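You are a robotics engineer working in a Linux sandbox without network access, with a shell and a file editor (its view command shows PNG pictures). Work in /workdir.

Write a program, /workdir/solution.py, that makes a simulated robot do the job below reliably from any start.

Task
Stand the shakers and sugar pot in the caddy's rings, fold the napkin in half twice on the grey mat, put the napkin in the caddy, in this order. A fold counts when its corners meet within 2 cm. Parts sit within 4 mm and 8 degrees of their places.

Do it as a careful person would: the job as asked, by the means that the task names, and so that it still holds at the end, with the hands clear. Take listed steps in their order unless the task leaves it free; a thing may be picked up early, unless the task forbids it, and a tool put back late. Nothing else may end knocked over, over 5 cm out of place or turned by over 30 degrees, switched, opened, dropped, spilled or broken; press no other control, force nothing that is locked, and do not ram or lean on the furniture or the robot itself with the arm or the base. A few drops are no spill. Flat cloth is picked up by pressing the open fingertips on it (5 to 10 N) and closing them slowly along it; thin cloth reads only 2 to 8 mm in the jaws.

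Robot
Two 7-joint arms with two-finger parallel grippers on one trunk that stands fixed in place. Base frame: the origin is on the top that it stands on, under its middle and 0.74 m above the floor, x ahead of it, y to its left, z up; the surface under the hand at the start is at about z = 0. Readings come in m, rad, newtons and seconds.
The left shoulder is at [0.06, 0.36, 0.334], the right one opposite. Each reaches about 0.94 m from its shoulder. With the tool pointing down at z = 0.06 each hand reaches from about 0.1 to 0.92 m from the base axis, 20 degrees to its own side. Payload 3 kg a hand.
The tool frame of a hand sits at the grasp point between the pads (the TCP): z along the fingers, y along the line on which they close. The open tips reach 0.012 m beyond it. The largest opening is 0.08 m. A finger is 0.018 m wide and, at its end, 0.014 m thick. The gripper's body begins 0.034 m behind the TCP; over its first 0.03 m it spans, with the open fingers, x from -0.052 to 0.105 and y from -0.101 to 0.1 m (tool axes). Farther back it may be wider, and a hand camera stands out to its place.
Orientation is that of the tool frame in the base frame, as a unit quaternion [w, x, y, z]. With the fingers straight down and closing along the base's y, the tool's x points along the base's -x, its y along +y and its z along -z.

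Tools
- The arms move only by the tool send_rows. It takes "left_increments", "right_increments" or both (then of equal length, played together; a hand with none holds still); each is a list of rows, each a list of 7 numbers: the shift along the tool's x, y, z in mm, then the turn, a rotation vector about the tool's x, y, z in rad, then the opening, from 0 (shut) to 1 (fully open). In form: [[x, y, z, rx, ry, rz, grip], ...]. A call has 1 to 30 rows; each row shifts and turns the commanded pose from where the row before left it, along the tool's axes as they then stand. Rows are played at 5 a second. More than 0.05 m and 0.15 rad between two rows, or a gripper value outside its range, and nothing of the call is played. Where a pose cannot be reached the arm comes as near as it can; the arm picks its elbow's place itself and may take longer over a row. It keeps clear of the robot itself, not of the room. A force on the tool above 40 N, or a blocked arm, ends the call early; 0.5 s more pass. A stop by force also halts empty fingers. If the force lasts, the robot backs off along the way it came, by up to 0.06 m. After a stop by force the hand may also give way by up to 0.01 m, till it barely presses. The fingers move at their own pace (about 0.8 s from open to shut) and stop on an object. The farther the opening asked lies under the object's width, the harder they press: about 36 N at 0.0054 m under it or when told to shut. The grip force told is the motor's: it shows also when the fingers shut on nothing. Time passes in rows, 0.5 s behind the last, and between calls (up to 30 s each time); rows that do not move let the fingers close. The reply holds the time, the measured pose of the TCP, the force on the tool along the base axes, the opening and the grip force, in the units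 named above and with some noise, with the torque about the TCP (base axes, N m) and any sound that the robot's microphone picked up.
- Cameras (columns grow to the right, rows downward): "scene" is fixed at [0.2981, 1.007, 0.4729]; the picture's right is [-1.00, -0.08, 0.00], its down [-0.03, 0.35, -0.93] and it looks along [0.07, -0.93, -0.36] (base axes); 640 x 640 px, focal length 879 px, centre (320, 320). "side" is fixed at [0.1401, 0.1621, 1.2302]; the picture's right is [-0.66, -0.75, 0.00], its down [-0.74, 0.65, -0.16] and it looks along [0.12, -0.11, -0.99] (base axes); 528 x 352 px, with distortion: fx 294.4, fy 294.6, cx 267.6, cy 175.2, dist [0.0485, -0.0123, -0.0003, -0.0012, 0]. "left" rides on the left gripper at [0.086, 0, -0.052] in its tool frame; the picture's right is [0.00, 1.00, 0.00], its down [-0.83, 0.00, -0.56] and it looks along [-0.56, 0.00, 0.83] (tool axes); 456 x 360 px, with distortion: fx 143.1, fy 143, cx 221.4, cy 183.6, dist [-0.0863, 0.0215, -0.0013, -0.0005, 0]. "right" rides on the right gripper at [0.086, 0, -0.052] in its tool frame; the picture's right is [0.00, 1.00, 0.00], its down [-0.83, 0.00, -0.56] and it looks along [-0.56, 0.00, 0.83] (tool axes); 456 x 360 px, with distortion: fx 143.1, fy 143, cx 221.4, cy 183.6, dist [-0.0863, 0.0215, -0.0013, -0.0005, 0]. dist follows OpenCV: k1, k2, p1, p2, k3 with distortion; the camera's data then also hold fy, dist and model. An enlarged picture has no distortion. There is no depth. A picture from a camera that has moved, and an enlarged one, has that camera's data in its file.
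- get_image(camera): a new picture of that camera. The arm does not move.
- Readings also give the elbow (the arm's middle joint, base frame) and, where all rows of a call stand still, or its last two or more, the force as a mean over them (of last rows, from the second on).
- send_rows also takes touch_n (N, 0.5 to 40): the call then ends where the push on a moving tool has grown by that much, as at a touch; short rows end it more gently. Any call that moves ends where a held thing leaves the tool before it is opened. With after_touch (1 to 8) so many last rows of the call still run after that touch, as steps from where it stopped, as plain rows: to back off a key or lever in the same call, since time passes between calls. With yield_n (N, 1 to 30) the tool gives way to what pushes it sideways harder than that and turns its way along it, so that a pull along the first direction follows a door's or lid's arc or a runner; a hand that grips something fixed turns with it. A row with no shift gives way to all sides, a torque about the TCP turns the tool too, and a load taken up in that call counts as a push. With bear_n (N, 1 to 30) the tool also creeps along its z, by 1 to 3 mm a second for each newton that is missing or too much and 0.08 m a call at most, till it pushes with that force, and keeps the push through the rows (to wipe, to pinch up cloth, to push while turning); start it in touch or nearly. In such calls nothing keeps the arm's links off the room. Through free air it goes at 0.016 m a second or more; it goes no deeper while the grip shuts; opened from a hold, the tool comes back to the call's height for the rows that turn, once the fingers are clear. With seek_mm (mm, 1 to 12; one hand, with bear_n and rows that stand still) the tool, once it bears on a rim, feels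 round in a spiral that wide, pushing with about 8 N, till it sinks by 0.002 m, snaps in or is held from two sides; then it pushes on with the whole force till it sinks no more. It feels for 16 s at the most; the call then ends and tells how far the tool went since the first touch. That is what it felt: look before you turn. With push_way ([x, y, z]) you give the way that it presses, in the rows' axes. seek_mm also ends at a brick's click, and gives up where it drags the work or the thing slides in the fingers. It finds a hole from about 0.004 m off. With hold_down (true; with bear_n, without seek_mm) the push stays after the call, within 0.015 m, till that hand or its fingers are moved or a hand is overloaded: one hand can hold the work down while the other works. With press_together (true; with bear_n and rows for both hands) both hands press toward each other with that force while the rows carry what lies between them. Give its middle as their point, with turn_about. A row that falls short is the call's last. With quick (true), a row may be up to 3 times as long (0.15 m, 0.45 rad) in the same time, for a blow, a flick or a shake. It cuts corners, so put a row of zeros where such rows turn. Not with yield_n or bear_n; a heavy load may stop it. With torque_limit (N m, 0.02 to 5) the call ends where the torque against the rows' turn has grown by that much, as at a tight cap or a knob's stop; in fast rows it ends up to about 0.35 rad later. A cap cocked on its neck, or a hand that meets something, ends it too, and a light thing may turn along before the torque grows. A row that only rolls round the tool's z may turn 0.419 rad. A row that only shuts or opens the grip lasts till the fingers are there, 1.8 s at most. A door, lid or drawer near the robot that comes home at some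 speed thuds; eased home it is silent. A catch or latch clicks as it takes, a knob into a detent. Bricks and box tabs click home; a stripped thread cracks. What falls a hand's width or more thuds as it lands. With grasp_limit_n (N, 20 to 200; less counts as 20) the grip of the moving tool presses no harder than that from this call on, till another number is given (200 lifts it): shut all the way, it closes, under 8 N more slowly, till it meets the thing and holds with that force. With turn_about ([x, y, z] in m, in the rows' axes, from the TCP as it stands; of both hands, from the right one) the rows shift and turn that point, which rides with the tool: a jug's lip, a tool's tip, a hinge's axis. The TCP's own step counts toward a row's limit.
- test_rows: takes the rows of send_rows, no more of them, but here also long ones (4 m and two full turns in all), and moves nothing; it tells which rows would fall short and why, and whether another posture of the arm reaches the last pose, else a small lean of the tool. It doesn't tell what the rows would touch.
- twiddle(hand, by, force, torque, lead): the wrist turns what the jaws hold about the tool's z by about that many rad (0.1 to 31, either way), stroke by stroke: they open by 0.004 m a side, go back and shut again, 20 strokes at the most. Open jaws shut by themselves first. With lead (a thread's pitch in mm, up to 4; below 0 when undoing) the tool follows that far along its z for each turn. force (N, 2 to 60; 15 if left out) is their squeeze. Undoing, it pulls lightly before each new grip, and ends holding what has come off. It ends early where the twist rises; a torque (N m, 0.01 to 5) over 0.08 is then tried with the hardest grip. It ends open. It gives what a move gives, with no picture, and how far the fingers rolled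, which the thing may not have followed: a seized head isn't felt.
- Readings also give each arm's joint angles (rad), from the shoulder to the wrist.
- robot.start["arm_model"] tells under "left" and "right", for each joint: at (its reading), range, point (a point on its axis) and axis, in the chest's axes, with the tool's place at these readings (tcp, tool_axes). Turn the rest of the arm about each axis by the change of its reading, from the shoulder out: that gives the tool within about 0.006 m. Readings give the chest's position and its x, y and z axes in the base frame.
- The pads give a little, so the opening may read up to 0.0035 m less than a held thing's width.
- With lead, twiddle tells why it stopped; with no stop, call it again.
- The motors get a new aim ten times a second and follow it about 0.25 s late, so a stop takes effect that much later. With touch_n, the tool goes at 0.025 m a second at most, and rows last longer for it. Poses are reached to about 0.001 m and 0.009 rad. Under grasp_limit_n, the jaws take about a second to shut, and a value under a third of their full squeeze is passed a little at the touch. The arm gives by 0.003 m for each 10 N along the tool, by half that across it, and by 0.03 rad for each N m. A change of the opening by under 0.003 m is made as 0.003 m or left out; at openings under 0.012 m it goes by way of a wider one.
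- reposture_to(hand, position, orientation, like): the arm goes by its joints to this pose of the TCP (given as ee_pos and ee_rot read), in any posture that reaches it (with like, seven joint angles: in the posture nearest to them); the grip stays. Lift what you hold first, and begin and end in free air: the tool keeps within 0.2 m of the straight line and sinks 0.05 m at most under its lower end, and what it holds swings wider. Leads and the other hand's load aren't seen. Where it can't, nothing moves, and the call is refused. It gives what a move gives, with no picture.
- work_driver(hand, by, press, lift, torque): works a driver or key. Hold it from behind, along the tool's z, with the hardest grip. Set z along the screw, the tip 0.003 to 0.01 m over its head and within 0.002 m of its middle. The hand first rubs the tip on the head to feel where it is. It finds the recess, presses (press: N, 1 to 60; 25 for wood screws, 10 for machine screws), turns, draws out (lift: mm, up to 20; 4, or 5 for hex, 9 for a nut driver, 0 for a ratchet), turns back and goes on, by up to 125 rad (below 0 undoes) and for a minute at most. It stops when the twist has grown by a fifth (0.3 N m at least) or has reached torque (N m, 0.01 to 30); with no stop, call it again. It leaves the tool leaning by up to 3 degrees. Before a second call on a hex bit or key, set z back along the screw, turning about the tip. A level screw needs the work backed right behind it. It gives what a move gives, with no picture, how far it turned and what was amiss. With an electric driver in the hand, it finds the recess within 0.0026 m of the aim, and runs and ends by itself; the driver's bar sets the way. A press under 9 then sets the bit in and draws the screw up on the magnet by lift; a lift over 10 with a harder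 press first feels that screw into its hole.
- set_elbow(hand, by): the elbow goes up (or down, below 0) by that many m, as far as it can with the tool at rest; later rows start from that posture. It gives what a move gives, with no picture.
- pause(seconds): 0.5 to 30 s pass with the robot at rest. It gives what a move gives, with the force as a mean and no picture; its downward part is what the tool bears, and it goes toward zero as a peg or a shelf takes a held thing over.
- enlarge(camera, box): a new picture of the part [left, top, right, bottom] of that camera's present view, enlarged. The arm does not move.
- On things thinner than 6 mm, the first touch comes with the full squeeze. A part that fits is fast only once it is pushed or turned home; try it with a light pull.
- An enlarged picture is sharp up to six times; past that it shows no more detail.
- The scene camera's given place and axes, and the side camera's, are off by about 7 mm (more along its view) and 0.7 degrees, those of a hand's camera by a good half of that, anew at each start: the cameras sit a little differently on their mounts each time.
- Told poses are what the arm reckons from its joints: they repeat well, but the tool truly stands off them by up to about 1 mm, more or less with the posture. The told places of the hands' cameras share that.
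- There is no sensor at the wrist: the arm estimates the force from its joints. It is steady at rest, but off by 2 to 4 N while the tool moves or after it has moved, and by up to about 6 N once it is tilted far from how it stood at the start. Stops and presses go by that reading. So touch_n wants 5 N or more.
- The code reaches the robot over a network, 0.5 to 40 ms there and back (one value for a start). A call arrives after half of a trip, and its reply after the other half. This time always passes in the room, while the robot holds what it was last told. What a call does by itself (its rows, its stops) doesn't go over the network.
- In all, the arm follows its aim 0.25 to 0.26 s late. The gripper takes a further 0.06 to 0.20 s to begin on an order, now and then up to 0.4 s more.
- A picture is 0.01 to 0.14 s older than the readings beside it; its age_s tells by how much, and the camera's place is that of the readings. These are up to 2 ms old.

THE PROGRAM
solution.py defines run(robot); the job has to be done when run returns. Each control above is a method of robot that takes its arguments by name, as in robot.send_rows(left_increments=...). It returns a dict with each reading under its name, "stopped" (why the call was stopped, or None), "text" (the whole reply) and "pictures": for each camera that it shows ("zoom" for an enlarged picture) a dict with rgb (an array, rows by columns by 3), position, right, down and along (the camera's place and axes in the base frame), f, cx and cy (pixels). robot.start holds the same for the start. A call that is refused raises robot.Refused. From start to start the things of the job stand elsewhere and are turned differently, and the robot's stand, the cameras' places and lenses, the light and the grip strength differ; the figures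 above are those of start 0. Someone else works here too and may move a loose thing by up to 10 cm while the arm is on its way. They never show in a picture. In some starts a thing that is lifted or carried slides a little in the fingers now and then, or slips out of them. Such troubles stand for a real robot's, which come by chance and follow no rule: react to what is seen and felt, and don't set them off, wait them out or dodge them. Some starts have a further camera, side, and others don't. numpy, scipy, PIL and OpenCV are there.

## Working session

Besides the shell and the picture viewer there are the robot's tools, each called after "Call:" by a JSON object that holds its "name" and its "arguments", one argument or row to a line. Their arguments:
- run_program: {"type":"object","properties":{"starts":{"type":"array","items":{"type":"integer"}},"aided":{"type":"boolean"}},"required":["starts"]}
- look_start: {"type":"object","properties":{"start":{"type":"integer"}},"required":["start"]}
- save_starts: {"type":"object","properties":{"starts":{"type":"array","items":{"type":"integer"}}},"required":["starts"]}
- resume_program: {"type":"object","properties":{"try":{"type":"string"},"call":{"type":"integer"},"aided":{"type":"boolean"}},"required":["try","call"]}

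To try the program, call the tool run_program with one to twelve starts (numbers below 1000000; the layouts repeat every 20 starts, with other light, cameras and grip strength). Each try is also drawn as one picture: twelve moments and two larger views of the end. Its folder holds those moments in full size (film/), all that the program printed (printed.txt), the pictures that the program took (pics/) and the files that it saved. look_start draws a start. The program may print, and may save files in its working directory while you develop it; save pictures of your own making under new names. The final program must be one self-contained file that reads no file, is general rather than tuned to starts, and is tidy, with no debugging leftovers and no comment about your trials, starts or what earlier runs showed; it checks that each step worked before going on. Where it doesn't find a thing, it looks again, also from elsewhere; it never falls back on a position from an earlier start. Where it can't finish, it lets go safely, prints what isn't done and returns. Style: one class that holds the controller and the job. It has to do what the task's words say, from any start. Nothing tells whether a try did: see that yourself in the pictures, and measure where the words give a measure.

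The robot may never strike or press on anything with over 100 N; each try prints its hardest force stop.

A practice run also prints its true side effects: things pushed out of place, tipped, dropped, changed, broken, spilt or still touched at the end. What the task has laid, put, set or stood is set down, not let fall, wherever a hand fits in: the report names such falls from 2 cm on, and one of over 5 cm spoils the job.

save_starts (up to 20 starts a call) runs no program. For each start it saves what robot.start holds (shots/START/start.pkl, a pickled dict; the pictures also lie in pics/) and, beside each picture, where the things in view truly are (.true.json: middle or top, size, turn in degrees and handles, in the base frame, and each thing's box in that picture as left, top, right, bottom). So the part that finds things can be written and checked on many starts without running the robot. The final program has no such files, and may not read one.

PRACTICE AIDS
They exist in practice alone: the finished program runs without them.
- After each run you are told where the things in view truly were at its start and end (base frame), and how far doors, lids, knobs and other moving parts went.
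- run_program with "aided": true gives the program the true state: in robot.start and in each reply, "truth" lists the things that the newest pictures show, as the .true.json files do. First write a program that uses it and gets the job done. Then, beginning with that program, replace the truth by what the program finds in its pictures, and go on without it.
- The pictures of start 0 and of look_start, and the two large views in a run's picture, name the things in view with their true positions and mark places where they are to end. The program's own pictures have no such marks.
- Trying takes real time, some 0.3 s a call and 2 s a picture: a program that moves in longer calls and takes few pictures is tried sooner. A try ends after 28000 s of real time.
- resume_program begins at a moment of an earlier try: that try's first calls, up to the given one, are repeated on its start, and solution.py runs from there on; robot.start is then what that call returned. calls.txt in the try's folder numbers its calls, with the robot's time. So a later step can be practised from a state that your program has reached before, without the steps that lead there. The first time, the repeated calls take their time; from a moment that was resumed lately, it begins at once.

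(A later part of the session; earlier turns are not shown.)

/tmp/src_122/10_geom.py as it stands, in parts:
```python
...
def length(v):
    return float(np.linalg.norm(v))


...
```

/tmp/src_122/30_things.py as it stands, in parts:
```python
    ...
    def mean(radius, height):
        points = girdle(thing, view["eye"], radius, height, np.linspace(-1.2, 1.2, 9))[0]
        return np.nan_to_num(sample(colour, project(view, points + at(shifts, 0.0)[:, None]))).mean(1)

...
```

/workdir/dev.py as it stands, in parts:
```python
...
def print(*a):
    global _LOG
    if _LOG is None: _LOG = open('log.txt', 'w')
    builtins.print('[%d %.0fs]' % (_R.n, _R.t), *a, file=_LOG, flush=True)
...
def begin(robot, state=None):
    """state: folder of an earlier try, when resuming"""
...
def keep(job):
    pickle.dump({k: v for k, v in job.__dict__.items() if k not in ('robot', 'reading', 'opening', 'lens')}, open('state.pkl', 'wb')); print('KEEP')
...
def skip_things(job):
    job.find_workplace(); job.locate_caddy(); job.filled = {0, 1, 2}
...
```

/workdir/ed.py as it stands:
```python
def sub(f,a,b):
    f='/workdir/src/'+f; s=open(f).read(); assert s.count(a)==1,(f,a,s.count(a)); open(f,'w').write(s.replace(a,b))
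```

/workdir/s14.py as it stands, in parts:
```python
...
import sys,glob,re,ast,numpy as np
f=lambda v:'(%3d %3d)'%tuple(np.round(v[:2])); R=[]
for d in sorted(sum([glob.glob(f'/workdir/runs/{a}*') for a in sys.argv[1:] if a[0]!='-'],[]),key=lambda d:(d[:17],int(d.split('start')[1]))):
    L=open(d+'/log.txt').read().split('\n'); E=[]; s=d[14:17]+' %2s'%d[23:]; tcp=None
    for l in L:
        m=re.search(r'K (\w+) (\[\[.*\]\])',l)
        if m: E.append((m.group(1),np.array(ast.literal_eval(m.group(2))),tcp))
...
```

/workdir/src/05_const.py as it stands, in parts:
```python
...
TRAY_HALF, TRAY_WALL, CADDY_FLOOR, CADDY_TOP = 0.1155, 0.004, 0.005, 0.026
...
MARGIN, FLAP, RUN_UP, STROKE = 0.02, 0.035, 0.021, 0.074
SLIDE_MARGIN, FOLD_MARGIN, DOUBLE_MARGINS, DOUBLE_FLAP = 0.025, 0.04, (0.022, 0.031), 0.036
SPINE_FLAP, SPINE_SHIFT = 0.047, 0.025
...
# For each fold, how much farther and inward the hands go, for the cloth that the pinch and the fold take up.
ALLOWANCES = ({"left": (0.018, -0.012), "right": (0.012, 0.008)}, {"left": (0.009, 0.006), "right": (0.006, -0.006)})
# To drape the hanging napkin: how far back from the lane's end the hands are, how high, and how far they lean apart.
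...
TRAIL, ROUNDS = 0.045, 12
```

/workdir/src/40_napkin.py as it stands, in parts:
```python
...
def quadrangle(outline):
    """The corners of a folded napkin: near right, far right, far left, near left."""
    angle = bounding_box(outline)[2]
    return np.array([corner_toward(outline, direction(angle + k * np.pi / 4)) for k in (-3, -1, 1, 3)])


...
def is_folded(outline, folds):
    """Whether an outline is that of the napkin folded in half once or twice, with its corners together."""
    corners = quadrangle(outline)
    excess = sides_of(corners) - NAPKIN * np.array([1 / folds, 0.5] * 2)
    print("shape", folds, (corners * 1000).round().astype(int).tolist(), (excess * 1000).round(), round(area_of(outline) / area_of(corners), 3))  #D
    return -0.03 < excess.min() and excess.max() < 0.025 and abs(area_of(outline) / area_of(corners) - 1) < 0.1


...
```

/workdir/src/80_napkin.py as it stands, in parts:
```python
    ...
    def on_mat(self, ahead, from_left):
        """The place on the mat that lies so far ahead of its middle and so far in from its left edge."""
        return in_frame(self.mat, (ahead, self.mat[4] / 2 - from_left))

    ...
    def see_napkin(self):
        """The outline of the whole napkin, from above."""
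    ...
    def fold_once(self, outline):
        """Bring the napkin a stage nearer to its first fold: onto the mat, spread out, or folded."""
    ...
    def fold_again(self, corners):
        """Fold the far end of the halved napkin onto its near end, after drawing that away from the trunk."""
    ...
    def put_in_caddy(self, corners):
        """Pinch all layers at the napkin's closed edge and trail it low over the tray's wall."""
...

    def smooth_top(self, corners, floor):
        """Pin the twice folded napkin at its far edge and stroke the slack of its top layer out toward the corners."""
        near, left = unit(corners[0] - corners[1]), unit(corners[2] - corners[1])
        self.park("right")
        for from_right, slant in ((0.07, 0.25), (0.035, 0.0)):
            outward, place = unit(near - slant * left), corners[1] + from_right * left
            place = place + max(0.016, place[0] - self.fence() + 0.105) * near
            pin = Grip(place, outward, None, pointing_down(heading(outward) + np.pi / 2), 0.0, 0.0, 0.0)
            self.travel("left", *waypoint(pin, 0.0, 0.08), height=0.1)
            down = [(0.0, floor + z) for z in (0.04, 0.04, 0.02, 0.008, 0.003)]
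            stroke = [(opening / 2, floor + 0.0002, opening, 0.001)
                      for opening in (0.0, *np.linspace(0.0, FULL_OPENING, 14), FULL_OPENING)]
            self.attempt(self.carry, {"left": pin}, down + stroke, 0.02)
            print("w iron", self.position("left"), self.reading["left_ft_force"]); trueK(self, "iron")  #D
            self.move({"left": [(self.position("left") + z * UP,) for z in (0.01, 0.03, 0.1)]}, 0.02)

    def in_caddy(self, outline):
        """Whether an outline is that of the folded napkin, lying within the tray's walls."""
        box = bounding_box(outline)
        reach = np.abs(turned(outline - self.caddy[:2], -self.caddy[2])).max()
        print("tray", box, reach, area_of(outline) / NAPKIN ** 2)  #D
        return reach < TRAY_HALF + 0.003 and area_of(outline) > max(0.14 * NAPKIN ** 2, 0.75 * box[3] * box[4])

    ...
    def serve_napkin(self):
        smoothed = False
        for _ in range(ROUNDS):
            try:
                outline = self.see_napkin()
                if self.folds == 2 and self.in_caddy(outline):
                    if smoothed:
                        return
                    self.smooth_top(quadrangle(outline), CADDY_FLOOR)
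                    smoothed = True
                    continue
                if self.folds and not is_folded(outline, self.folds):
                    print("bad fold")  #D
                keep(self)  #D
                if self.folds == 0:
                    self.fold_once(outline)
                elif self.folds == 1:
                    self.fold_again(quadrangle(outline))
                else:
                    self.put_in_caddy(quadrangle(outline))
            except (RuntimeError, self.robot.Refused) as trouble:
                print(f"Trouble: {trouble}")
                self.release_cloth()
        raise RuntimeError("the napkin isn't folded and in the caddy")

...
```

```bash
cd /workdir && python3 - <<'EOF'
import re
from ed import sub
s=open('src/80_napkin.py').read()
a=s.index('    def smooth_top('); b=s.index('    def in_caddy(')
s=s[:a]+s[b:]
open('src/80_napkin.py','w').write(s)
sub('80_napkin.py','''        smoothed = False
        for _ in range(ROUNDS):''','''        for _ in range(ROUNDS):''')
sub('80_napkin.py','''                    if smoothed:
                        return
                    self.smooth_top(quadrangle(outline), CADDY_FLOOR)
                    smoothed = True
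                    continue
''','''                    return
''')
sub('05_const.py','{"left": (0.018, -0.012), "right": (0.012, 0.008)}','{"left": (0.02, -0.0105), "right": (0.011, 0.0065)}')
EOF
cat >> dev.py <<'EOF'
def resumed(robot, folders):
    for f in folders:
        if any(abs(float(l.split()[1]) - robot.start['t']) < 0.06 for l in open('/workdir/runs/' + f + '/calls.txt') if l[0].isdigit() and 'enlarge' in l):
            st = pickle.load(open('/workdir/runs/' + f + '/start.pkl', 'rb'))
            if length(np.subtract(st['arm_model']['left']['point'][0], robot.start.get('arm_model', st['arm_model'])['left']['point'][0])) < 1e-6:
                job = begin(robot, '/workdir/runs/' + f); print('FROM', f); return job
EOF
cat > e.py <<'EOF'
@guarded
def run(robot):
    global DOUBLE_FLAP
    job = resumed(robot, ['126_start2', '126_start4', '126_start8', '125_start5']); job.folds = 1; job.napkin = job.on_mat(0.03, 0.2)
    DOUBLE_FLAP = 0.047
    o = job.see_napkin(); job.fold_again(quadrangle(o)); o = job.see_napkin()
EOF
sh mk.sh
```

```text
(no output)
```

Call:
{"name": "resume_program", "arguments": {
  "try": "126_start2",
  "call": 69,
  "aided": true
}}

```text
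start 2: the program ran to its end; ended at 189 s after 26 calls; force stops 0; side effects: none; picture: runs/127_start2/film.png
truly, at the start (base frame, m): shaker middle [0.093, 0.122, 0.037], turned 121.0 degrees; shaker middle [0.362, 0.236, 0.037], turned 91.0 degrees; sugar pot middle [0.284, 0.255, 0.037], turned 125.0 degrees; napkin middle [0.276, 0.108, 0.014], its own corners [[0.219, 0.187, 0.001], [0.19, 0.031, 0.001], [0.351, 0.022, 0.001], [0.353, 0.205, 0.001]], 30% lying open; grey mat top [0.4, -0.285, 0.0], turned 90.0 degrees; caddy top [0.575, 0.125, 0.005], turned 90.0 degrees; caddy middle [0.544, 0.125, 0.013], turned 90.0 degrees
truly, at the end (base frame, m): shaker middle [0.093, 0.122, 0.037], turned 121.0 degrees; shaker middle [0.362, 0.236, 0.037], turned 91.0 degrees; sugar pot middle [0.284, 0.255, 0.037], turned 125.0 degrees; napkin middle [0.501, -0.216, 0.004], its own corners [[0.429, -0.311, 0.001], [0.421, -0.286, 0.001], [0.444, -0.315, 0.011], [0.421, -0.298, 0.005]], 28% lying open; grey mat top [0.4, -0.285, 0.0], turned 90.0 degrees; caddy top [0.575, 0.125, 0.005], turned 90.0 degrees
```

Call:
{"name": "resume_program", "arguments": {
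  "try": "126_start4",
  "call": 69,
  "aided": true
}}

```text
start 4: the program ran to its end; ended at 191 s after 26 calls; force stops 0; side effects: none; picture: runs/128_start4/film.png
truly, at the start (base frame, m): shaker middle [0.144, 0.21, 0.037], turned 123.0 degrees; shaker middle [0.272, 0.238, 0.037], turned 83.0 degrees; sugar pot middle [0.324, 0.335, 0.037], turned 128.0 degrees; napkin middle [0.276, 0.108, 0.014], its own corners [[0.219, 0.187, 0.001], [0.19, 0.031, 0.001], [0.351, 0.022, 0.001], [0.353, 0.205, 0.001]], 30% lying open; grey mat top [0.4, -0.285, 0.0], turned 90.0 degrees; caddy top [0.575, 0.125, 0.005], turned 90.0 degrees; caddy middle [0.544, 0.125, 0.013], turned 90.0 degrees
truly, at the end (base frame, m): shaker middle [0.144, 0.21, 0.037], turned 123.0 degrees; shaker middle [0.272, 0.238, 0.037], turned 83.0 degrees; sugar pot middle [0.324, 0.335, 0.037], turned 128.0 degrees; napkin middle [0.508, -0.197, 0.009], its own corners [[0.436, -0.298, 0.003], [0.428, -0.273, 0.001], [0.561, -0.143, 0.025], [0.442, -0.272, 0.005]], 25% lying open; grey mat top [0.4, -0.285, 0.0], turned 90.0 degrees; caddy top [0.575, 0.125, 0.005], turned 90.0 degrees
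```

Call:
{"name": "resume_program", "arguments": {
  "try": "126_start8",
  "call": 69,
  "aided": true
}}

```text
start 8: the program ran to its end; ended at 189 s after 26 calls; force stops 0; side effects: none; picture: runs/129_start8/film.png
truly, at the start (base frame, m): shaker middle [0.129, 0.158, 0.037], turned 82.0 degrees; shaker middle [0.294, 0.255, 0.037], turned 126.0 degrees; sugar pot middle [0.411, 0.356, 0.037], turned 107.0 degrees; napkin middle [0.276, 0.108, 0.014], its own corners [[0.219, 0.187, 0.001], [0.19, 0.031, 0.001], [0.351, 0.022, 0.001], [0.353, 0.205, 0.001]], 30% lying open; grey mat top [0.4, -0.285, 0.0], turned 90.0 degrees; caddy top [0.575, 0.125, 0.005], turned 90.0 degrees; caddy middle [0.544, 0.125, 0.013], turned 90.0 degrees
truly, at the end (base frame, m): shaker middle [0.129, 0.158, 0.037], turned 82.0 degrees; shaker middle [0.294, 0.255, 0.037], turned 126.0 degrees; sugar pot middle [0.411, 0.356, 0.037], turned 107.0 degrees; napkin middle [0.497, -0.196, 0.005], its own corners [[0.434, -0.289, 0.001], [0.427, -0.273, 0.001], [0.423, -0.285, 0.003], [0.425, -0.263, 0.001]], 27% lying open; grey mat top [0.4, -0.285, 0.0], turned 90.0 degrees; caddy top [0.575, 0.125, 0.005], turned 90.0 degrees
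```

Call:
{"name": "resume_program", "arguments": {
  "try": "125_start5",
  "call": 68,
  "aided": true
}}

```text
start 5: the program ran to its end; ended at 186 s after 26 calls; force stops 0; side effects: none; picture: runs/130_start5/film.png
truly, at the start (base frame, m): shaker middle [0.239, 0.242, 0.037], turned 112.0 degrees; shaker middle [0.349, 0.246, 0.037], turned 105.0 degrees; sugar pot middle [0.331, 0.344, 0.037], turned 70.0 degrees; napkin middle [0.276, 0.108, 0.014], its own corners [[0.219, 0.187, 0.001], [0.19, 0.031, 0.001], [0.351, 0.022, 0.001], [0.353, 0.205, 0.001]], 30% lying open; grey mat top [0.4, -0.285, 0.0], turned 90.0 degrees; caddy top [0.575, 0.125, 0.005], turned 90.0 degrees; caddy middle [0.544, 0.125, 0.013], turned 90.0 degrees
truly, at the end (base frame, m): shaker middle [0.239, 0.242, 0.037], turned 112.0 degrees; shaker middle [0.349, 0.246, 0.037], turned 105.0 degrees; sugar pot middle [0.331, 0.344, 0.037], turned 70.0 degrees; napkin middle [0.501, -0.216, 0.004], its own corners [[0.419, -0.297, 0.002], [0.432, -0.298, 0.001], [0.43, -0.3, 0.003], [0.428, -0.305, 0.001]], 28% lying open; grey mat top [0.4, -0.285, 0.0], turned 90.0 degrees; caddy top [0.575, 0.125, 0.005], turned 90.0 degrees
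```

```bash
cd /workdir; for d in runs/12[7-9]* runs/130*; do echo $d; grep "FROM\|K seen\|w aim\|K held\|w pinch\|press\|K mid\|Error" $d/log.txt | cut -c1-170; done
```

```text
runs/127_start2
[1 140s] FROM 126_start2
[3 141s] K seen1 [[278, -297, 5], [269, -272, 1], [600, -284, 10], [607, -272, 9]] open 0.5 top 0.017 gaps [27, 14, 330, 331, 322, 338]
[7 146s] w aim [ 615. -122.] [ 608. -288.]
[8 152s] press [(np.float64(0.0151), 4.3, 0.459), (np.float64(0.0157), 6.3, 0.344)]
[9 152s] w pinch [0.0043, 0.0086]
[11 152s] K held [[277, -297, 5], [268, -272, 1], [578, -277, 15], [566, -268, 16]] open 0.45 top 0.037 gaps [27, 15, 291, 310, 302, 298]
[13 157s] K mid [[422, -310, 4], [413, -285, 1], [571, -282, 118], [562, -269, 120]] open 0.3 top 0.14 gaps [27, 16, 186, 197, 190, 191]
[26 189s] K seen2 [[429, -311, 1], [421, -286, 1], [444, -315, 11], [421, -298, 5]] open 0.28 top 0.02 gaps [26, 29, 16, 38, 18, 13]
runs/128_start4
[1 142s] FROM 126_start4
[3 143s] K seen1 [[277, -302, 8], [268, -281, 1], [599, -286, 1], [604, -269, 9]] open 0.5 top 0.018 gaps [24, 19, 329, 331, 322, 336]
[7 148s] w aim [ 611. -121.] [ 605. -288.]
[8 154s] press [(np.float64(0.0155), 4.3, 0.438), (np.float64(0.0158), 7.3, 0.34)]
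[9 155s] w pinch [0.0027, 0.0078]
[11 155s] K held [[278, -301, 7], [269, -280, 1], [568, -281, 16], [560, -264, 22]] open 0.45 top 0.036 gaps [24, 20, 285, 299, 291, 292]
[13 159s] K mid [[442, -310, 5], [431, -287, 1], [587, -135, 22], [563, -265, 124]] open 0.28 top 0.139 gaps [26, 167, 176, 219, 228, 182]
[26 191s] K seen2 [[436, -298, 3], [428, -273, 1], [561, -143, 25], [442, -272, 5]] open 0.25 top 0.044 gaps [26, 177, 27, 188, 200, 15]
runs/129_start8
[1 141s] FROM 126_start8
[3 142s] K seen1 [[272, -287, 7], [265, -271, 1], [595, -285, 2], [598, -267, 9]] open 0.52 top 0.018 gaps [18, 20, 327, 330, 323, 333]
[7 147s] w aim [ 609. -121.] [ 597. -289.]
[8 152s] press [(np.float64(0.0158), 4.5, 0.464), (np.float64(0.0167), 8.8, 0.314)]
[9 153s] w pinch [0.003, 0.0039]
[11 153s] K held [[272, -286, 7], [265, -270, 1], [559, -268, 14], [552, -258, 17]] open 0.44 top 0.041 gaps [18, 13, 282, 294, 288, 288]
[13 158s] K mid [[433, -293, 6], [425, -277, 1], [560, -273, 124], [560, -259, 120]] open 0.26 top 0.144 gaps [19, 15, 174, 183, 175, 181]
[26 189s] K seen2 [[434, -289, 1], [427, -273, 1], [423, -285, 3], [425, -263, 1]] open 0.27 top 0.033 gaps [17, 22, 28, 13, 12, 10]
runs/130_start5
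[1 137s] FROM 125_start5
[3 138s] K seen1 [[252, -284, 9], [267, -289, 1], [600, -272, 1], [583, -273, 8]] open 0.52 top 0.015 gaps [18, 18, 331, 333, 348, 316]
[7 144s] w aim [ 597. -117.] [ 598. -278.]
[8 149s] press [(np.float64(0.0159), 5.2, 0.407), (np.float64(0.0157), 4.0, 0.314)]
[9 150s] w pinch [0.0032, 0.003]
[11 150s] K held [[261, -290, 8], [273, -292, 1], [553, -255, 24], [552, -264, 44]] open 0.44 top 0.044 gaps [14, 22, 294, 283, 295, 284]
[13 154s] K mid [[424, -297, 8], [436, -298, 1], [561, -256, 127], [559, -265, 147]] open 0.28 top 0.147 gaps [14, 22, 196, 182, 186, 194]
[26 186s] K seen2 [[419, -297, 2], [432, -298, 1], [430, -300, 3], [428, -305, 1]] open 0.28 top 0.019 gaps [13, 6, 12, 3, 11, 8]
```

```bash
cd /workdir && cat > s15.py <<'EOF'
# s15.py runs: changes of B,C,D - A through the transfer (pinch, carry, release), and the absolute motion of A in the pinch
import sys,glob,re,ast,numpy as np
f=lambda v:'(%3d %3d)'%tuple(np.round(v[:2]))
R=[]
for d in sorted(sum([glob.glob(f'/workdir/runs/{a}*') for a in sys.argv[1:] if a[0]!='-'],[]),key=lambda d:(d[:17],int(d.split('start')[1]))):
    L=open(d+'/log.txt').read().split('\n'); E=[]; tcp=None
    for l in L:
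        m=re.search(r'K (\w+) (\[\[.*\]\])',l)
        if m: E.append((m.group(1),np.array(ast.literal_eval(m.group(2))),tcp))
        elif '] tcp ' in l: tcp=np.array(ast.literal_eval(l.split('tcp ')[1]))*1000
    tags=[e[0] for e in E]
    if 'seen1' not in tags or 'seen2' not in tags: continue
    i=len(tags)-1-tags[::-1].index('seen1'); h=max(j for j in range(i) if tags[j]=='held'); K,T=E[h][1:]
    B=np.argmin(np.linalg.norm(K-T[0],axis=1)); C=np.argmin(np.linalg.norm(K-T[1],axis=1)); A,D=sorted(set(range(4))-{B,C},key=lambda j:E[i][1][j,0])[:2]
    j=tags.index('seen2'); S=[e[1][[A,B,C,D]] for e in E[j:j+4]]
    if len(S)<4 or np.ptp(S[0],axis=0).max()>50: continue
    rel=[s[1:]-s[0] for s in S]
    print(d[14:].replace('start',''),'A',f(S[1][0]-S[0][0]),*[' '+n+''.join(f(x) for x in rel[k+1]-rel[k]) for k,n in enumerate('PCR')], f(S[3][0]), 'rot')
    R.append([(rel[k+1]-rel[k])[:,:2].ravel() for k in range(3)])
R=np.array(R); print(R.mean(0).round()); print(R.std(0).round())
EOF
python3 s15.py 124 125 126; python3 s14.py 125 126 2>&1 | tail -22; head -5 s14.py
```

```text
124_2 A ( -2   1)  P(  0   0)(  0   0)(  1  -1)  C(  0  -1)( -1   1)( -3   1)  R(  1   1)(  0   0)(  0   1) (409 -299) rot
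124_3 A (  2   1)  P(  0  -1)(  2  -1)( -1  -2)  C(  0   0)(  0   0)(  0   0)  R( -1   1)(  0   1)(  5  -1) (424 -304) rot
124_4 A (  8  -1)  P( -1   0)(  0   0)( -3  -2)  C(  1   0)(  0   0)(  1   0)  R(  0   0)(  1   0)(  5  -2) (430 -305) rot
124_5 A (  1  -1)  P(  0   0)(  1   0)(  1  -2)  C(  0   0)( -1   0)( -1   1)  R(  0   0)(  0   0)(  0   0) (411 -302) rot
124_6 A (  2  -1)  P(  0   0)(  0  -1)( -3  -2)  C( -1   0)(  0   0)(  2  -1)  R(  1   0)(  0   1)(  2   1) (427 -296) rot
124_7 A (  4   0)  P(  1  -1)( -1   0)( -5  -3)  C( -1   0)( -2   0)( -1   1)  R(  0   0)(  0   0)(  0   0) (426 -285) rot
124_8 A (  1   0)  P(  0   0)(  0   0)(  0  -1)  C(  0   0)(  1  -1)(  2  -3)  R(  0   0)(  0   0)(  0   0) (424 -300) rot
124_9 A (  2  -1)  P(  0   0)(  2   0)(  0   0)  C(  1   0)(  1   0)(  6  -3)  R( -1   0)( -1   0)(  1   0) (418 -304) rot
124_10 A (  2   0)  P(  0   0)(  3   1)(  1   0)  C(  0   1)( -1   1)(  0   2)  R(  0   0)(  0   0)(  0   0) (418 -309) rot
124_11 A (  3   0)  P(  1   0)(  3   0)(  4   0)  C(  0   1)(  0   1)(  2  -1)  R(  0   0)(  0   0)(  0   0) (420 -309) rot
125_0 A (  2  -1)  P( -1   0)(  0  -1)(  1  -1)  C( -2   6)(-10  11)(-14  14)  R(  0  -1)( -1  -1)( -1   0) (530  19) rot
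125_2 A ( -2 -10)  P(  0   0)(  0  -1)(  1  -1)  C( -3   5)( -3   5)( -4   8)  R( -1   0)(  0   0)( -2   1) (499  25) rot
125_3 A ( -6   6)  P( -2   3)( -1   1)( -1  -1)  C( -1   1)( -3   3)( -5   7)  R(  0   0)(  0   0)( -2   1) (508  38) rot
125_4 A (  1  -3)  P(  0   0)(  0   0)(  2   0)  C( -2   3)( -2   3)( -3   5)  R(  0   0)(  0   0)( -1   0) (489  44) rot
125_6 A (  2 -10)  P(  0   0)(  0   0)(  4   1)  C( -4   4)( -8  11)( -9  14)  R(  0  -1)(  0   0)( -2  -1) (503  23) rot
125_7 A (  1  -4)  P(  0   0)(  3  -1)(  4  -2)  C(  0   1)(  1   3)(  1   6)  R(  0   0)(  0   0)(  1   0) (507  34) rot
126_0 A (  6 -12)  P( -1  -1)( -1  -1)(  2  -2)  C( -5  10)( -6  10)( -6  10)  R(  0   0)(  0  -1)(  1  -1) (491  36) rot
126_3 A ( -1  -5)  P( -1   0)(  0   0)(  0  -1)  C(  2  10)( -5  14)( -6  20)  R( -1   0)( -2   3)( -4   6) (501  19) rot
126_5 A ( -2  -2)  P( -1   0)( -1   1)(  0  -3)  C( -3  14)( -4   8)( -4  11)  R(  0   0)(  1   0)(  1   0) (497  39) rot
126_6 A ( 13 -11)  P(  1   0)(  3   0)(  4   2)  C(  2  21)( -5  23)( -1  30)  R( -1   0)( -2   0)( -1   1) (514  19) rot
126_7 A (  2   0)  P( -1   0)(  1   1)(  1   0)  C(  1  11)( -5  16)(  2  20)  R(  0   1)( -2   1)( -2   0) (516  25) rot
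126_8 A ( -2   5)  P( -2  -1)(  2  -1)(  1  -7)  C(-28  20)(-36  18)(-34  19)  R(  0   0)(  1   0)(  0   0) (511  36) rot
126_9 A (  3  -7)  P( -1   0)( -1   0)( -1  -1)  C(-10  29)(-15  31)(-17  29)  R(  0   0)( -1   0)( -2   0) (499  34) rot
126_10 A (  0   0)  P( -1   0)( -3   0)(  2  -2)  C( -5  27)(-11  29)(-20  48)  R( -3  -1)( -2   0)( -4   0) (498  25) rot
126_11 A ( -3   7)  P( -1   0)(  0   0)(  0   0)  C(  1   3)( -1   6)( -2   7)  R(  0   1)( -1   1)( -3   1) (488  52) rot
126_13 A ( 19 -16)  P(  3   0)(  7  -1)(  7  -1)  C( -4  17)( -4  21)(  0  22)  R(  0   0)( -1   0)(  0  -1) (454 -21) rot
[[-0. -0.  1. -0.  1. -1.]
 [-2.  7. -5.  8. -4. 10.]
 [-0.  0. -0.  0. -0.  0.]]
[[ 1.  1.  2.  1.  2.  2.]
 [ 6.  9.  7.  9.  8. 12.]
 [ 1.  1.  1.  1.  2.  1.]]
125  0 (-14   2) (  2   4) (  8   2) ( -2  -1) ( -4  -3) (  3   2) ( -2   3) (  8   9) ( -9   2) (  1   8)
125  2 (-11   5) (  3   3) (  9   2) ( -1  -2) ( -1   0) (  4  -3) ( -4  -1) (  3  -3) (-16   0) ( -9  -2)
125  3 (-13   5) (  0   4) ( 11   5) ( -1  -2) ( -4  -2) (  5   1) ( -5   0) ( 11  -1) (-17  -4) ( -1  -5)
125  4 (-12   6) (  2   5) (  9   3) ( -2   0) ( -4  -1) (  4   1) (  3   2) ( 11   4) ( -6  -1) (  2   1)
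125  5 (-14   4) (  3   5) ( 18 -19) ( -2 -18) ( -1   0) (  5   0) (-17   1) ( 88 143) (-39  20) ( 66 162)
125  6 (-12   6) (  3   5) ( 13   0) (  0  -1) (-17  -1) (  6   0) ( -4   6) ( -3   7) ( -6   7) ( -5   8)
125  7 (-14   3) (  2   7) ( 11   3) ( -1   0) (-10   1) (  5   1) ( -6   0) ( -7   3) (-12  -5) (-13  -2)
126  0 ( -3  15) (  0   2) ( -1   2) ( -1  -6) ( -6  -1) (  4   0) (-16   8) (-11  -7) (-13   7) ( -8  -8)
126  2 ( -1  16) ( -8   4) (-11  20) ( -2  -4) ( -3   1) (  5  -1) ( -8   4) (112 121) (  1 -16) (121 101)
126  3 ( -4  11) (  0   2) ( -2   8) ( -1  -6) (  1  -3) (  4   3) (  0   2) (  8  -4) ( -3  -6) (  5 -12)
126  4 (  0  20) ( -5   3) (-10  21) (  0  -1) (  0   0) (  6   3) ( 11  10) (124 164) ( 15 -14) (128 140)
126  5 ( -3  16) (  0   4) ( -3  13) ( -2  -4) ( -6   0) (  4  -4) (-22  19) ( -6  -7) (-17  10) ( -1 -16)
126  6 ( -1  15) ( -2   2) ( -7  18) (  1  -3) (-18   3) (  3   5) (-26  16) (-14   5) ( -4 -10) (  8 -21)
126  7 ( -2  13) (  2   5) (  2   8) (  2  -6) ( -7   2) (  4   2) ( -7   6) (  4   3) ( -6  -6) (  5  -9)
126  8 (  0  21) ( -3   3) ( -4  12) (  4  -4) ( -3   0) (  4   0) ( -7  13) ( 24  -7) ( -4   1) ( 27 -19)
126  9 ( -1  16) (  3   3) (  0   7) (  1  -6) (-14   2) (  2   0) (-30   0) (-13 -12) (-18  -9) ( -1 -21)
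126 10 (  0  22) ( -2   4) ( -5  14) (  3  -3) (  1  -1) (  4   3) ( -5  18) ( 16  -4) ( -5   2) ( 16 -20)
126 11 ( -4   8) (  1   2) (  3   2) (  0  -5) (  5   0) (  2   1) (  2   0) (  9  -2) ( -8  -3) ( -1  -5)
126 13 ( -1  11) ( -2   1) ( -6  17) (  2  -5) ( -4   2) (  3   3) (-14   8) ( -7   7) ( -7 -14) (  0 -15)
        C-aim     D-aim     Amid-P    Bmid-P   dA laid   dA end    C-P       D-P       C-A       D-A
mean   ( -6  11) (  1   4) (  2   7) (  0  -3) ( -6   0) (  4   1) ( -9   6) (  2  -1) ( -9  -2) (  2  -9)
std    (  5   6) (  2   2) (  7   6) (  2   2) (  6   2) (  1   2) ( 10   7) ( 11   6) (  5   6) (  9   9)
# s14.py runs: error budget of fold 2 (all relative to the planned corner P): A,B at mid | A at laid, end | C,D at end ; C,D - aimed corner before the pinch
import sys,glob,re,ast,numpy as np
f=lambda v:'(%3d %3d)'%tuple(np.round(v[:2])); R=[]
for d in sorted(sum([glob.glob(f'/workdir/runs/{a}*') for a in sys.argv[1:] if a[0]!='-'],[]),key=lambda d:(d[:17],int(d.split('start')[1]))):
    L=open(d+'/log.txt').read().split('\n'); E=[]; s=d[14:17]+' %2s'%d[23:]; tcp=None
```

```bash
cd /workdir && python3 - <<'EOF'
from ed import sub
sub('05_const.py','(0.022, 0.031), 0.036','(0.022, 0.033), 0.044')
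sub('05_const.py','{"left": (0.009, 0.006), "right": (0.006, -0.006)}','{"left": (0.009, 0.005), "right": (0.006, -0.005)}')
EOF
cat > e.py <<'EOF'
def until(job, folds):
    for _ in range(7):
        job.last = o = job.see_napkin()
        if job.folds == folds: keep(job); return
        if job.folds: is_folded(o, 1); job.fold_again(quadrangle(o))
        else: job.fold_once(o)
@guarded
def run(robot):
    job = begin(robot)
    skip_things(job); until(job, 2); is_folded(job.last, 2); o = job.last
    job.put_in_caddy(quadrangle(o)); o = job.see_napkin(); job.in_caddy(o); keep(job)
EOF
sh mk.sh
```

```text
(no output)
```

Call:
{"name": "run_program", "arguments": {
  "starts": [20,21,22,23,24,25,26,27,28,29,30,31],
  "aided": true
}}

```text
start 20: the program ran to its end; ended at 228 s after 109 calls; force stops 0; side effects: none; picture: runs/131_start20/film.png
truly, at the start (base frame, m): shaker middle [0.137, 0.21, 0.037], turned 102.0 degrees; shaker middle [0.464, 0.287, 0.037], turned 108.0 degrees; sugar pot middle [0.249, 0.316, 0.037], turned 91.0 degrees; napkin middle [0.276, 0.108, 0.014], its own corners [[0.219, 0.187, 0.001], [0.19, 0.031, 0.001], [0.351, 0.022, 0.001], [0.353, 0.205, 0.001]], 30% lying open; grey mat top [0.4, -0.285, 0.0], turned 90.0 degrees; caddy top [0.575, 0.125, 0.005], turned 90.0 degrees; caddy middle [0.544, 0.125, 0.013], turned 90.0 degrees
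truly, at the end (base frame, m): shaker middle [0.137, 0.21, 0.037], turned 102.0 degrees; shaker middle [0.464, 0.287, 0.037], turned 108.0 degrees; sugar pot middle [0.249, 0.316, 0.037], turned 91.0 degrees; napkin middle [0.561, 0.127, 0.01], its own corners [[0.475, 0.045, 0.006], [0.49, 0.046, 0.006], [0.482, 0.055, 0.007], [0.488, 0.04, 0.012]], 24% lying open; grey mat top [0.4, -0.285, 0.0], turned 90.0 degrees; caddy top [0.575, 0.125, 0.005], turned 90.0 degrees; caddy middle [0.544, 0.125, 0.013], turned 90.0 degrees

start 21: the program ran to its end; ended at 224 s after 109 calls; force stops 0; side effects: none; picture: runs/131_start21/film.png
truly, at the start (base frame, m): shaker middle [0.232, 0.28, 0.037], turned 112.0 degrees; shaker middle [0.421, 0.312, 0.037], turned 122.0 degrees; sugar pot middle [0.34, 0.346, 0.037], turned 117.0 degrees; napkin middle [0.276, 0.108, 0.014], its own corners [[0.219, 0.187, 0.001], [0.19, 0.031, 0.001], [0.351, 0.022, 0.001], [0.353, 0.205, 0.001]], 30% lying open; grey mat top [0.4, -0.285, 0.0], turned 90.0 degrees; caddy top [0.575, 0.125, 0.005], turned 90.0 degrees; caddy middle [0.544, 0.125, 0.013], turned 90.0 degrees
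truly, at the end (base frame, m): shaker middle [0.232, 0.28, 0.037], turned 112.0 degrees; shaker middle [0.421, 0.312, 0.037], turned 122.0 degrees; sugar pot middle [0.34, 0.346, 0.037], turned 117.0 degrees; napkin middle [0.563, 0.127, 0.012], its own corners [[0.489, 0.044, 0.006], [0.5, 0.046, 0.006], [0.484, 0.042, 0.018], [0.471, 0.055, 0.006]], 25% lying open; grey mat top [0.4, -0.285, 0.0], turned 90.0 degrees; caddy top [0.575, 0.125, 0.005], turned 90.0 degrees; caddy middle [0.544, 0.125, 0.013], turned 90.0 degrees

start 22: the program ran to its end; ended at 223 s after 107 calls; force stops 0; side effects: none; picture: runs/131_start22/film.png
truly, at the start (base frame, m): shaker middle [0.093, 0.122, 0.037], turned 121.0 degrees; shaker middle [0.362, 0.236, 0.037], turned 91.0 degrees; sugar pot middle [0.284, 0.255, 0.037], turned 125.0 degrees; napkin middle [0.276, 0.108, 0.014], its own corners [[0.219, 0.187, 0.001], [0.19, 0.031, 0.001], [0.351, 0.022, 0.001], [0.353, 0.205, 0.001]], 30% lying open; grey mat top [0.4, -0.285, 0.0], turned 90.0 degrees; caddy top [0.575, 0.125, 0.005], turned 90.0 degrees; caddy middle [0.544, 0.125, 0.013], turned 90.0 degrees
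truly, at the end (base frame, m): shaker middle [0.093, 0.122, 0.037], turned 121.0 degrees; shaker middle [0.362, 0.236, 0.037], turned 91.0 degrees; sugar pot middle [0.284, 0.255, 0.037], turned 125.0 degrees; napkin middle [0.56, 0.121, 0.009], its own corners [[0.48, 0.039, 0.006], [0.491, 0.031, 0.006], [0.491, 0.035, 0.017], [0.48, 0.04, 0.016]], 26% lying open; grey mat top [0.4, -0.285, 0.0], turned 90.0 degrees; caddy top [0.575, 0.125, 0.005], turned 90.0 degrees; caddy middle [0.544, 0.125, 0.013], turned 90.0 degrees

start 23: the program ran to its end; ended at 212 s after 100 calls; force stops 0; side effects: none; picture: runs/131_start23/film.png
truly, at the start (base frame, m): shaker middle [0.132, 0.166, 0.037], turned 78.0 degrees; shaker middle [0.346, 0.255, 0.037], turned 122.0 degrees; sugar pot middle [0.369, 0.358, 0.037], turned 122.0 degrees; napkin middle [0.276, 0.108, 0.014], its own corners [[0.219, 0.187, 0.001], [0.19, 0.031, 0.001], [0.351, 0.022, 0.001], [0.353, 0.205, 0.001]], 30% lying open; grey mat top [0.4, -0.285, 0.0], turned 90.0 degrees; caddy top [0.575, 0.125, 0.005], turned 90.0 degrees; caddy middle [0.544, 0.125, 0.013], turned 90.0 degrees
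truly, at the end (base frame, m): shaker middle [0.132, 0.166, 0.037], turned 78.0 degrees; shaker middle [0.346, 0.255, 0.037], turned 122.0 degrees; sugar pot middle [0.369, 0.358, 0.037], turned 122.0 degrees; napkin middle [0.565, 0.127, 0.01], its own corners [[0.493, 0.036, 0.006], [0.504, 0.038, 0.006], [0.499, 0.037, 0.012], [0.496, 0.039, 0.007]], 25% lying open; grey mat top [0.4, -0.285, 0.0], turned 90.0 degrees; caddy top [0.575, 0.125, 0.005], turned 90.0 degrees; caddy middle [0.544, 0.125, 0.013], turned 90.0 degrees

start 24: the program ran to its end; ended at 225 s after 107 calls; force stops 0; side effects: none; picture: runs/131_start24/film.png
truly, at the start (base frame, m): shaker middle [0.144, 0.21, 0.037], turned 123.0 degrees; shaker middle [0.272, 0.238, 0.037], turned 83.0 degrees; sugar pot middle [0.324, 0.335, 0.037], turned 128.0 degrees; napkin middle [0.276, 0.108, 0.014], its own corners [[0.219, 0.187, 0.001], [0.19, 0.031, 0.001], [0.351, 0.022, 0.001], [0.353, 0.205, 0.001]], 30% lying open; grey mat top [0.4, -0.285, 0.0], turned 90.0 degrees; caddy top [0.575, 0.125, 0.005], turned 90.0 degrees; caddy middle [0.544, 0.125, 0.013], turned 90.0 degrees
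truly, at the end (base frame, m): shaker middle [0.144, 0.21, 0.037], turned 123.0 degrees; shaker middle [0.272, 0.238, 0.037], turned 83.0 degrees; sugar pot middle [0.324, 0.335, 0.037], turned 128.0 degrees; napkin middle [0.571, 0.125, 0.01], its own corners [[0.489, 0.046, 0.006], [0.505, 0.035, 0.006], [0.496, 0.038, 0.017], [0.491, 0.045, 0.007]], 26% lying open; grey mat top [0.4, -0.285, 0.0], turned 90.0 degrees; caddy top [0.575, 0.125, 0.005], turned 90.0 degrees; caddy middle [0.544, 0.125, 0.013], turned 90.0 degrees

start 25: the program ran to its end; ended at 223 s after 106 calls; force stops 0; side effects: none; picture: runs/131_start25/film.png
truly, at the start (base frame, m): shaker middle [0.239, 0.242, 0.037], turned 112.0 degrees; shaker middle [0.349, 0.246, 0.037], turned 105.0 degrees; sugar pot middle [0.331, 0.344, 0.037], turned 70.0 degrees; napkin middle [0.276, 0.108, 0.014], its own corners [[0.219, 0.187, 0.001], [0.19, 0.031, 0.001], [0.351, 0.022, 0.001], [0.353, 0.205, 0.001]], 30% lying open; grey mat top [0.4, -0.285, 0.0], turned 90.0 degrees; caddy top [0.575, 0.125, 0.005], turned 90.0 degrees; caddy middle [0.544, 0.125, 0.013], turned 90.0 degrees
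truly, at the end (base frame, m): shaker middle [0.239, 0.242, 0.037], turned 112.0 degrees; shaker middle [0.349, 0.246, 0.037], turned 105.0 degrees; sugar pot middle [0.331, 0.344, 0.037], turned 70.0 degrees; napkin middle [0.572, 0.109, 0.012], its own corners [[0.524, 0.014, 0.019], [0.537, 0.014, 0.02], [0.528, 0.011, 0.028], [0.514, 0.017, 0.03]], 24% lying open; grey mat top [0.4, -0.285, 0.0], turned 90.0 degrees; caddy top [0.575, 0.125, 0.005], turned 90.0 degrees; caddy middle [0.544, 0.125, 0.013], turned 90.0 degrees

start 26: the program ran to its end; ended at 220 s after 107 calls; force stops 0; side effects: none; picture: runs/131_start26/film.png
truly, at the start (base frame, m): shaker middle [0.125, 0.162, 0.037], turned 93.0 degrees; shaker middle [0.314, 0.233, 0.037], turned 103.0 degrees; sugar pot middle [0.402, 0.348, 0.037], turned 111.0 degrees; napkin middle [0.276, 0.108, 0.014], its own corners [[0.219, 0.187, 0.001], [0.19, 0.031, 0.001], [0.351, 0.022, 0.001], [0.353, 0.205, 0.001]], 30% lying open; grey mat top [0.4, -0.285, 0.0], turned 90.0 degrees; caddy top [0.575, 0.125, 0.005], turned 90.0 degrees; caddy middle [0.544, 0.125, 0.013], turned 90.0 degrees
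truly, at the end (base frame, m): shaker middle [0.125, 0.162, 0.037], turned 93.0 degrees; shaker middle [0.314, 0.233, 0.037], turned 103.0 degrees; sugar pot middle [0.402, 0.348, 0.037], turned 111.0 degrees; napkin middle [0.564, 0.122, 0.01], its own corners [[0.486, 0.033, 0.006], [0.5, 0.034, 0.006], [0.495, 0.039, 0.015], [0.487, 0.036, 0.007]], 25% lying open; grey mat top [0.4, -0.285, 0.0], turned 90.0 degrees; caddy top [0.575, 0.125, 0.005], turned 90.0 degrees; caddy middle [0.544, 0.125, 0.013], turned 90.0 degrees

start 27: the program ran to its end; ended at 215 s after 106 calls; force stops 0; side effects: none; picture: runs/131_start27/film.png
truly, at the start (base frame, m): shaker middle [0.125, 0.198, 0.037], turned 65.0 degrees; shaker middle [0.417, 0.291, 0.037], turned 123.0 degrees; sugar pot middle [0.284, 0.267, 0.037], turned 100.0 degrees; napkin middle [0.276, 0.108, 0.014], its own corners [[0.219, 0.187, 0.001], [0.19, 0.031, 0.001], [0.351, 0.022, 0.001], [0.353, 0.205, 0.001]], 30% lying open; grey mat top [0.4, -0.285, 0.0], turned 90.0 degrees; caddy top [0.575, 0.125, 0.005], turned 90.0 degrees; caddy middle [0.544, 0.125, 0.013], turned 90.0 degrees
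truly, at the end (base frame, m): shaker middle [0.125, 0.198, 0.037], turned 65.0 degrees; shaker middle [0.417, 0.291, 0.037], turned 123.0 degrees; sugar pot middle [0.284, 0.267, 0.037], turned 100.0 degrees; napkin middle [0.558, 0.127, 0.01], its own corners [[0.479, 0.042, 0.006], [0.491, 0.043, 0.006], [0.483, 0.042, 0.01], [0.478, 0.038, 0.006]], 25% lying open; grey mat top [0.4, -0.285, 0.0], turned 90.0 degrees; caddy top [0.575, 0.125, 0.005], turned 90.0 degrees; caddy middle [0.544, 0.125, 0.013], turned 90.0 degrees

start 28: the program ran to its end; ended at 227 s after 108 calls; force stops 0; side effects: none; picture: runs/131_start28/film.png
truly, at the start (base frame, m): shaker middle [0.129, 0.158, 0.037], turned 82.0 degrees; shaker middle [0.293, 0.255, 0.037], turned 126.0 degrees; sugar pot middle [0.411, 0.356, 0.037], turned 107.0 degrees; napkin middle [0.276, 0.108, 0.014], its own corners [[0.219, 0.187, 0.001], [0.19, 0.031, 0.001], [0.351, 0.022, 0.001], [0.353, 0.205, 0.001]], 30% lying open; grey mat top [0.4, -0.285, 0.0], turned 90.0 degrees; caddy top [0.575, 0.125, 0.005], turned 90.0 degrees; caddy middle [0.544, 0.125, 0.013], turned 90.0 degrees
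truly, at the end (base frame, m): shaker middle [0.129, 0.158, 0.037], turned 82.0 degrees; shaker middle [0.293, 0.255, 0.037], turned 126.0 degrees; sugar pot middle [0.411, 0.356, 0.037], turned 107.0 degrees; napkin middle [0.561, 0.127, 0.01], its own corners [[0.482, 0.041, 0.006], [0.498, 0.039, 0.006], [0.492, 0.051, 0.023], [0.483, 0.044, 0.007]], 25% lying open; grey mat top [0.4, -0.285, 0.0], turned 90.0 degrees; caddy top [0.575, 0.125, 0.005], turned 90.0 degrees; caddy middle [0.544, 0.125, 0.013], turned 90.0 degrees

start 29: the program ran to its end; ended at 220 s after 107 calls; force stops 0; side effects: none; picture: runs/131_start29/film.png
truly, at the start (base frame, m): shaker middle [0.17, 0.244, 0.037], turned 77.0 degrees; shaker middle [0.234, 0.257, 0.037], turned 87.0 degrees; sugar pot middle [0.266, 0.326, 0.037], turned 115.0 degrees; napkin middle [0.276, 0.108, 0.014], its own corners [[0.219, 0.187, 0.001], [0.19, 0.031, 0.001], [0.351, 0.022, 0.001], [0.353, 0.205, 0.001]], 30% lying open; grey mat top [0.4, -0.285, 0.0], turned 90.0 degrees; caddy top [0.575, 0.125, 0.005], turned 90.0 degrees; caddy middle [0.544, 0.125, 0.013], turned 90.0 degrees
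truly, at the end (base frame, m): shaker middle [0.17, 0.244, 0.037], turned 77.0 degrees; shaker middle [0.234, 0.257, 0.037], turned 87.0 degrees; sugar pot middle [0.266, 0.326, 0.037], turned 115.0 degrees; napkin middle [0.562, 0.127, 0.011], its own corners [[0.487, 0.037, 0.006], [0.498, 0.04, 0.006], [0.491, 0.041, 0.012], [0.485, 0.039, 0.012]], 25% lying open; grey mat top [0.4, -0.285, 0.0], turned 90.0 degrees; caddy top [0.575, 0.125, 0.005], turned 90.0 degrees; caddy middle [0.544, 0.125, 0.013], turned 90.0 degrees

start 30: the program ran to its end; ended at 226 s after 107 calls; force stops 0; side effects: none; picture: runs/131_start30/film.png
truly, at the start (base frame, m): shaker middle [0.123, 0.161, 0.037], turned 78.0 degrees; shaker middle [0.362, 0.247, 0.037], turned 99.0 degrees; sugar pot middle [0.377, 0.341, 0.037], turned 104.0 degrees; napkin middle [0.276, 0.108, 0.014], its own corners [[0.219, 0.187, 0.001], [0.19, 0.031, 0.001], [0.351, 0.022, 0.001], [0.353, 0.205, 0.001]], 30% lying open; grey mat top [0.4, -0.285, 0.0], turned 90.0 degrees; caddy top [0.575, 0.125, 0.005], turned 90.0 degrees; caddy middle [0.544, 0.125, 0.013], turned 90.0 degrees
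truly, at the end (base frame, m): shaker middle [0.123, 0.161, 0.037], turned 78.0 degrees; shaker middle [0.362, 0.247, 0.037], turned 99.0 degrees; sugar pot middle [0.377, 0.341, 0.037], turned 104.0 degrees; napkin middle [0.56, 0.12, 0.009], its own corners [[0.48, 0.029, 0.007], [0.49, 0.024, 0.006], [0.495, 0.04, 0.01], [0.488, 0.041, 0.014]], 26% lying open; grey mat top [0.4, -0.285, 0.0], turned 90.0 degrees; caddy top [0.575, 0.125, 0.005], turned 90.0 degrees; caddy middle [0.544, 0.125, 0.013], turned 90.0 degrees

start 31: the program ran to its end; ended at 229 s after 108 calls; force stops 0; side effects: none; picture: runs/131_start31/film.png
truly, at the start (base frame, m): shaker middle [0.244, 0.311, 0.037], turned 69.0 degrees; shaker middle [0.311, 0.247, 0.037], turned 105.0 degrees; sugar pot middle [0.321, 0.332, 0.037], turned 118.0 degrees; napkin middle [0.276, 0.108, 0.014], its own corners [[0.219, 0.187, 0.001], [0.19, 0.031, 0.001], [0.351, 0.022, 0.001], [0.353, 0.205, 0.001]], 30% lying open; grey mat top [0.4, -0.285, 0.0], turned 90.0 degrees; caddy top [0.575, 0.125, 0.005], turned 90.0 degrees; caddy middle [0.544, 0.125, 0.013], turned 90.0 degrees
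truly, at the end (base frame, m): shaker middle [0.244, 0.311, 0.037], turned 69.0 degrees; shaker middle [0.311, 0.247, 0.037], turned 105.0 degrees; sugar pot middle [0.321, 0.332, 0.037], turned 118.0 degrees; napkin middle [0.556, 0.122, 0.01], its own corners [[0.471, 0.044, 0.006], [0.488, 0.037, 0.006], [0.479, 0.046, 0.022], [0.474, 0.047, 0.007]], 24% lying open; grey mat top [0.4, -0.285, 0.0], turned 90.0 degrees; caddy top [0.575, 0.125, 0.005], turned 90.0 degrees; caddy middle [0.544, 0.125, 0.013], turned 90.0 degrees
```

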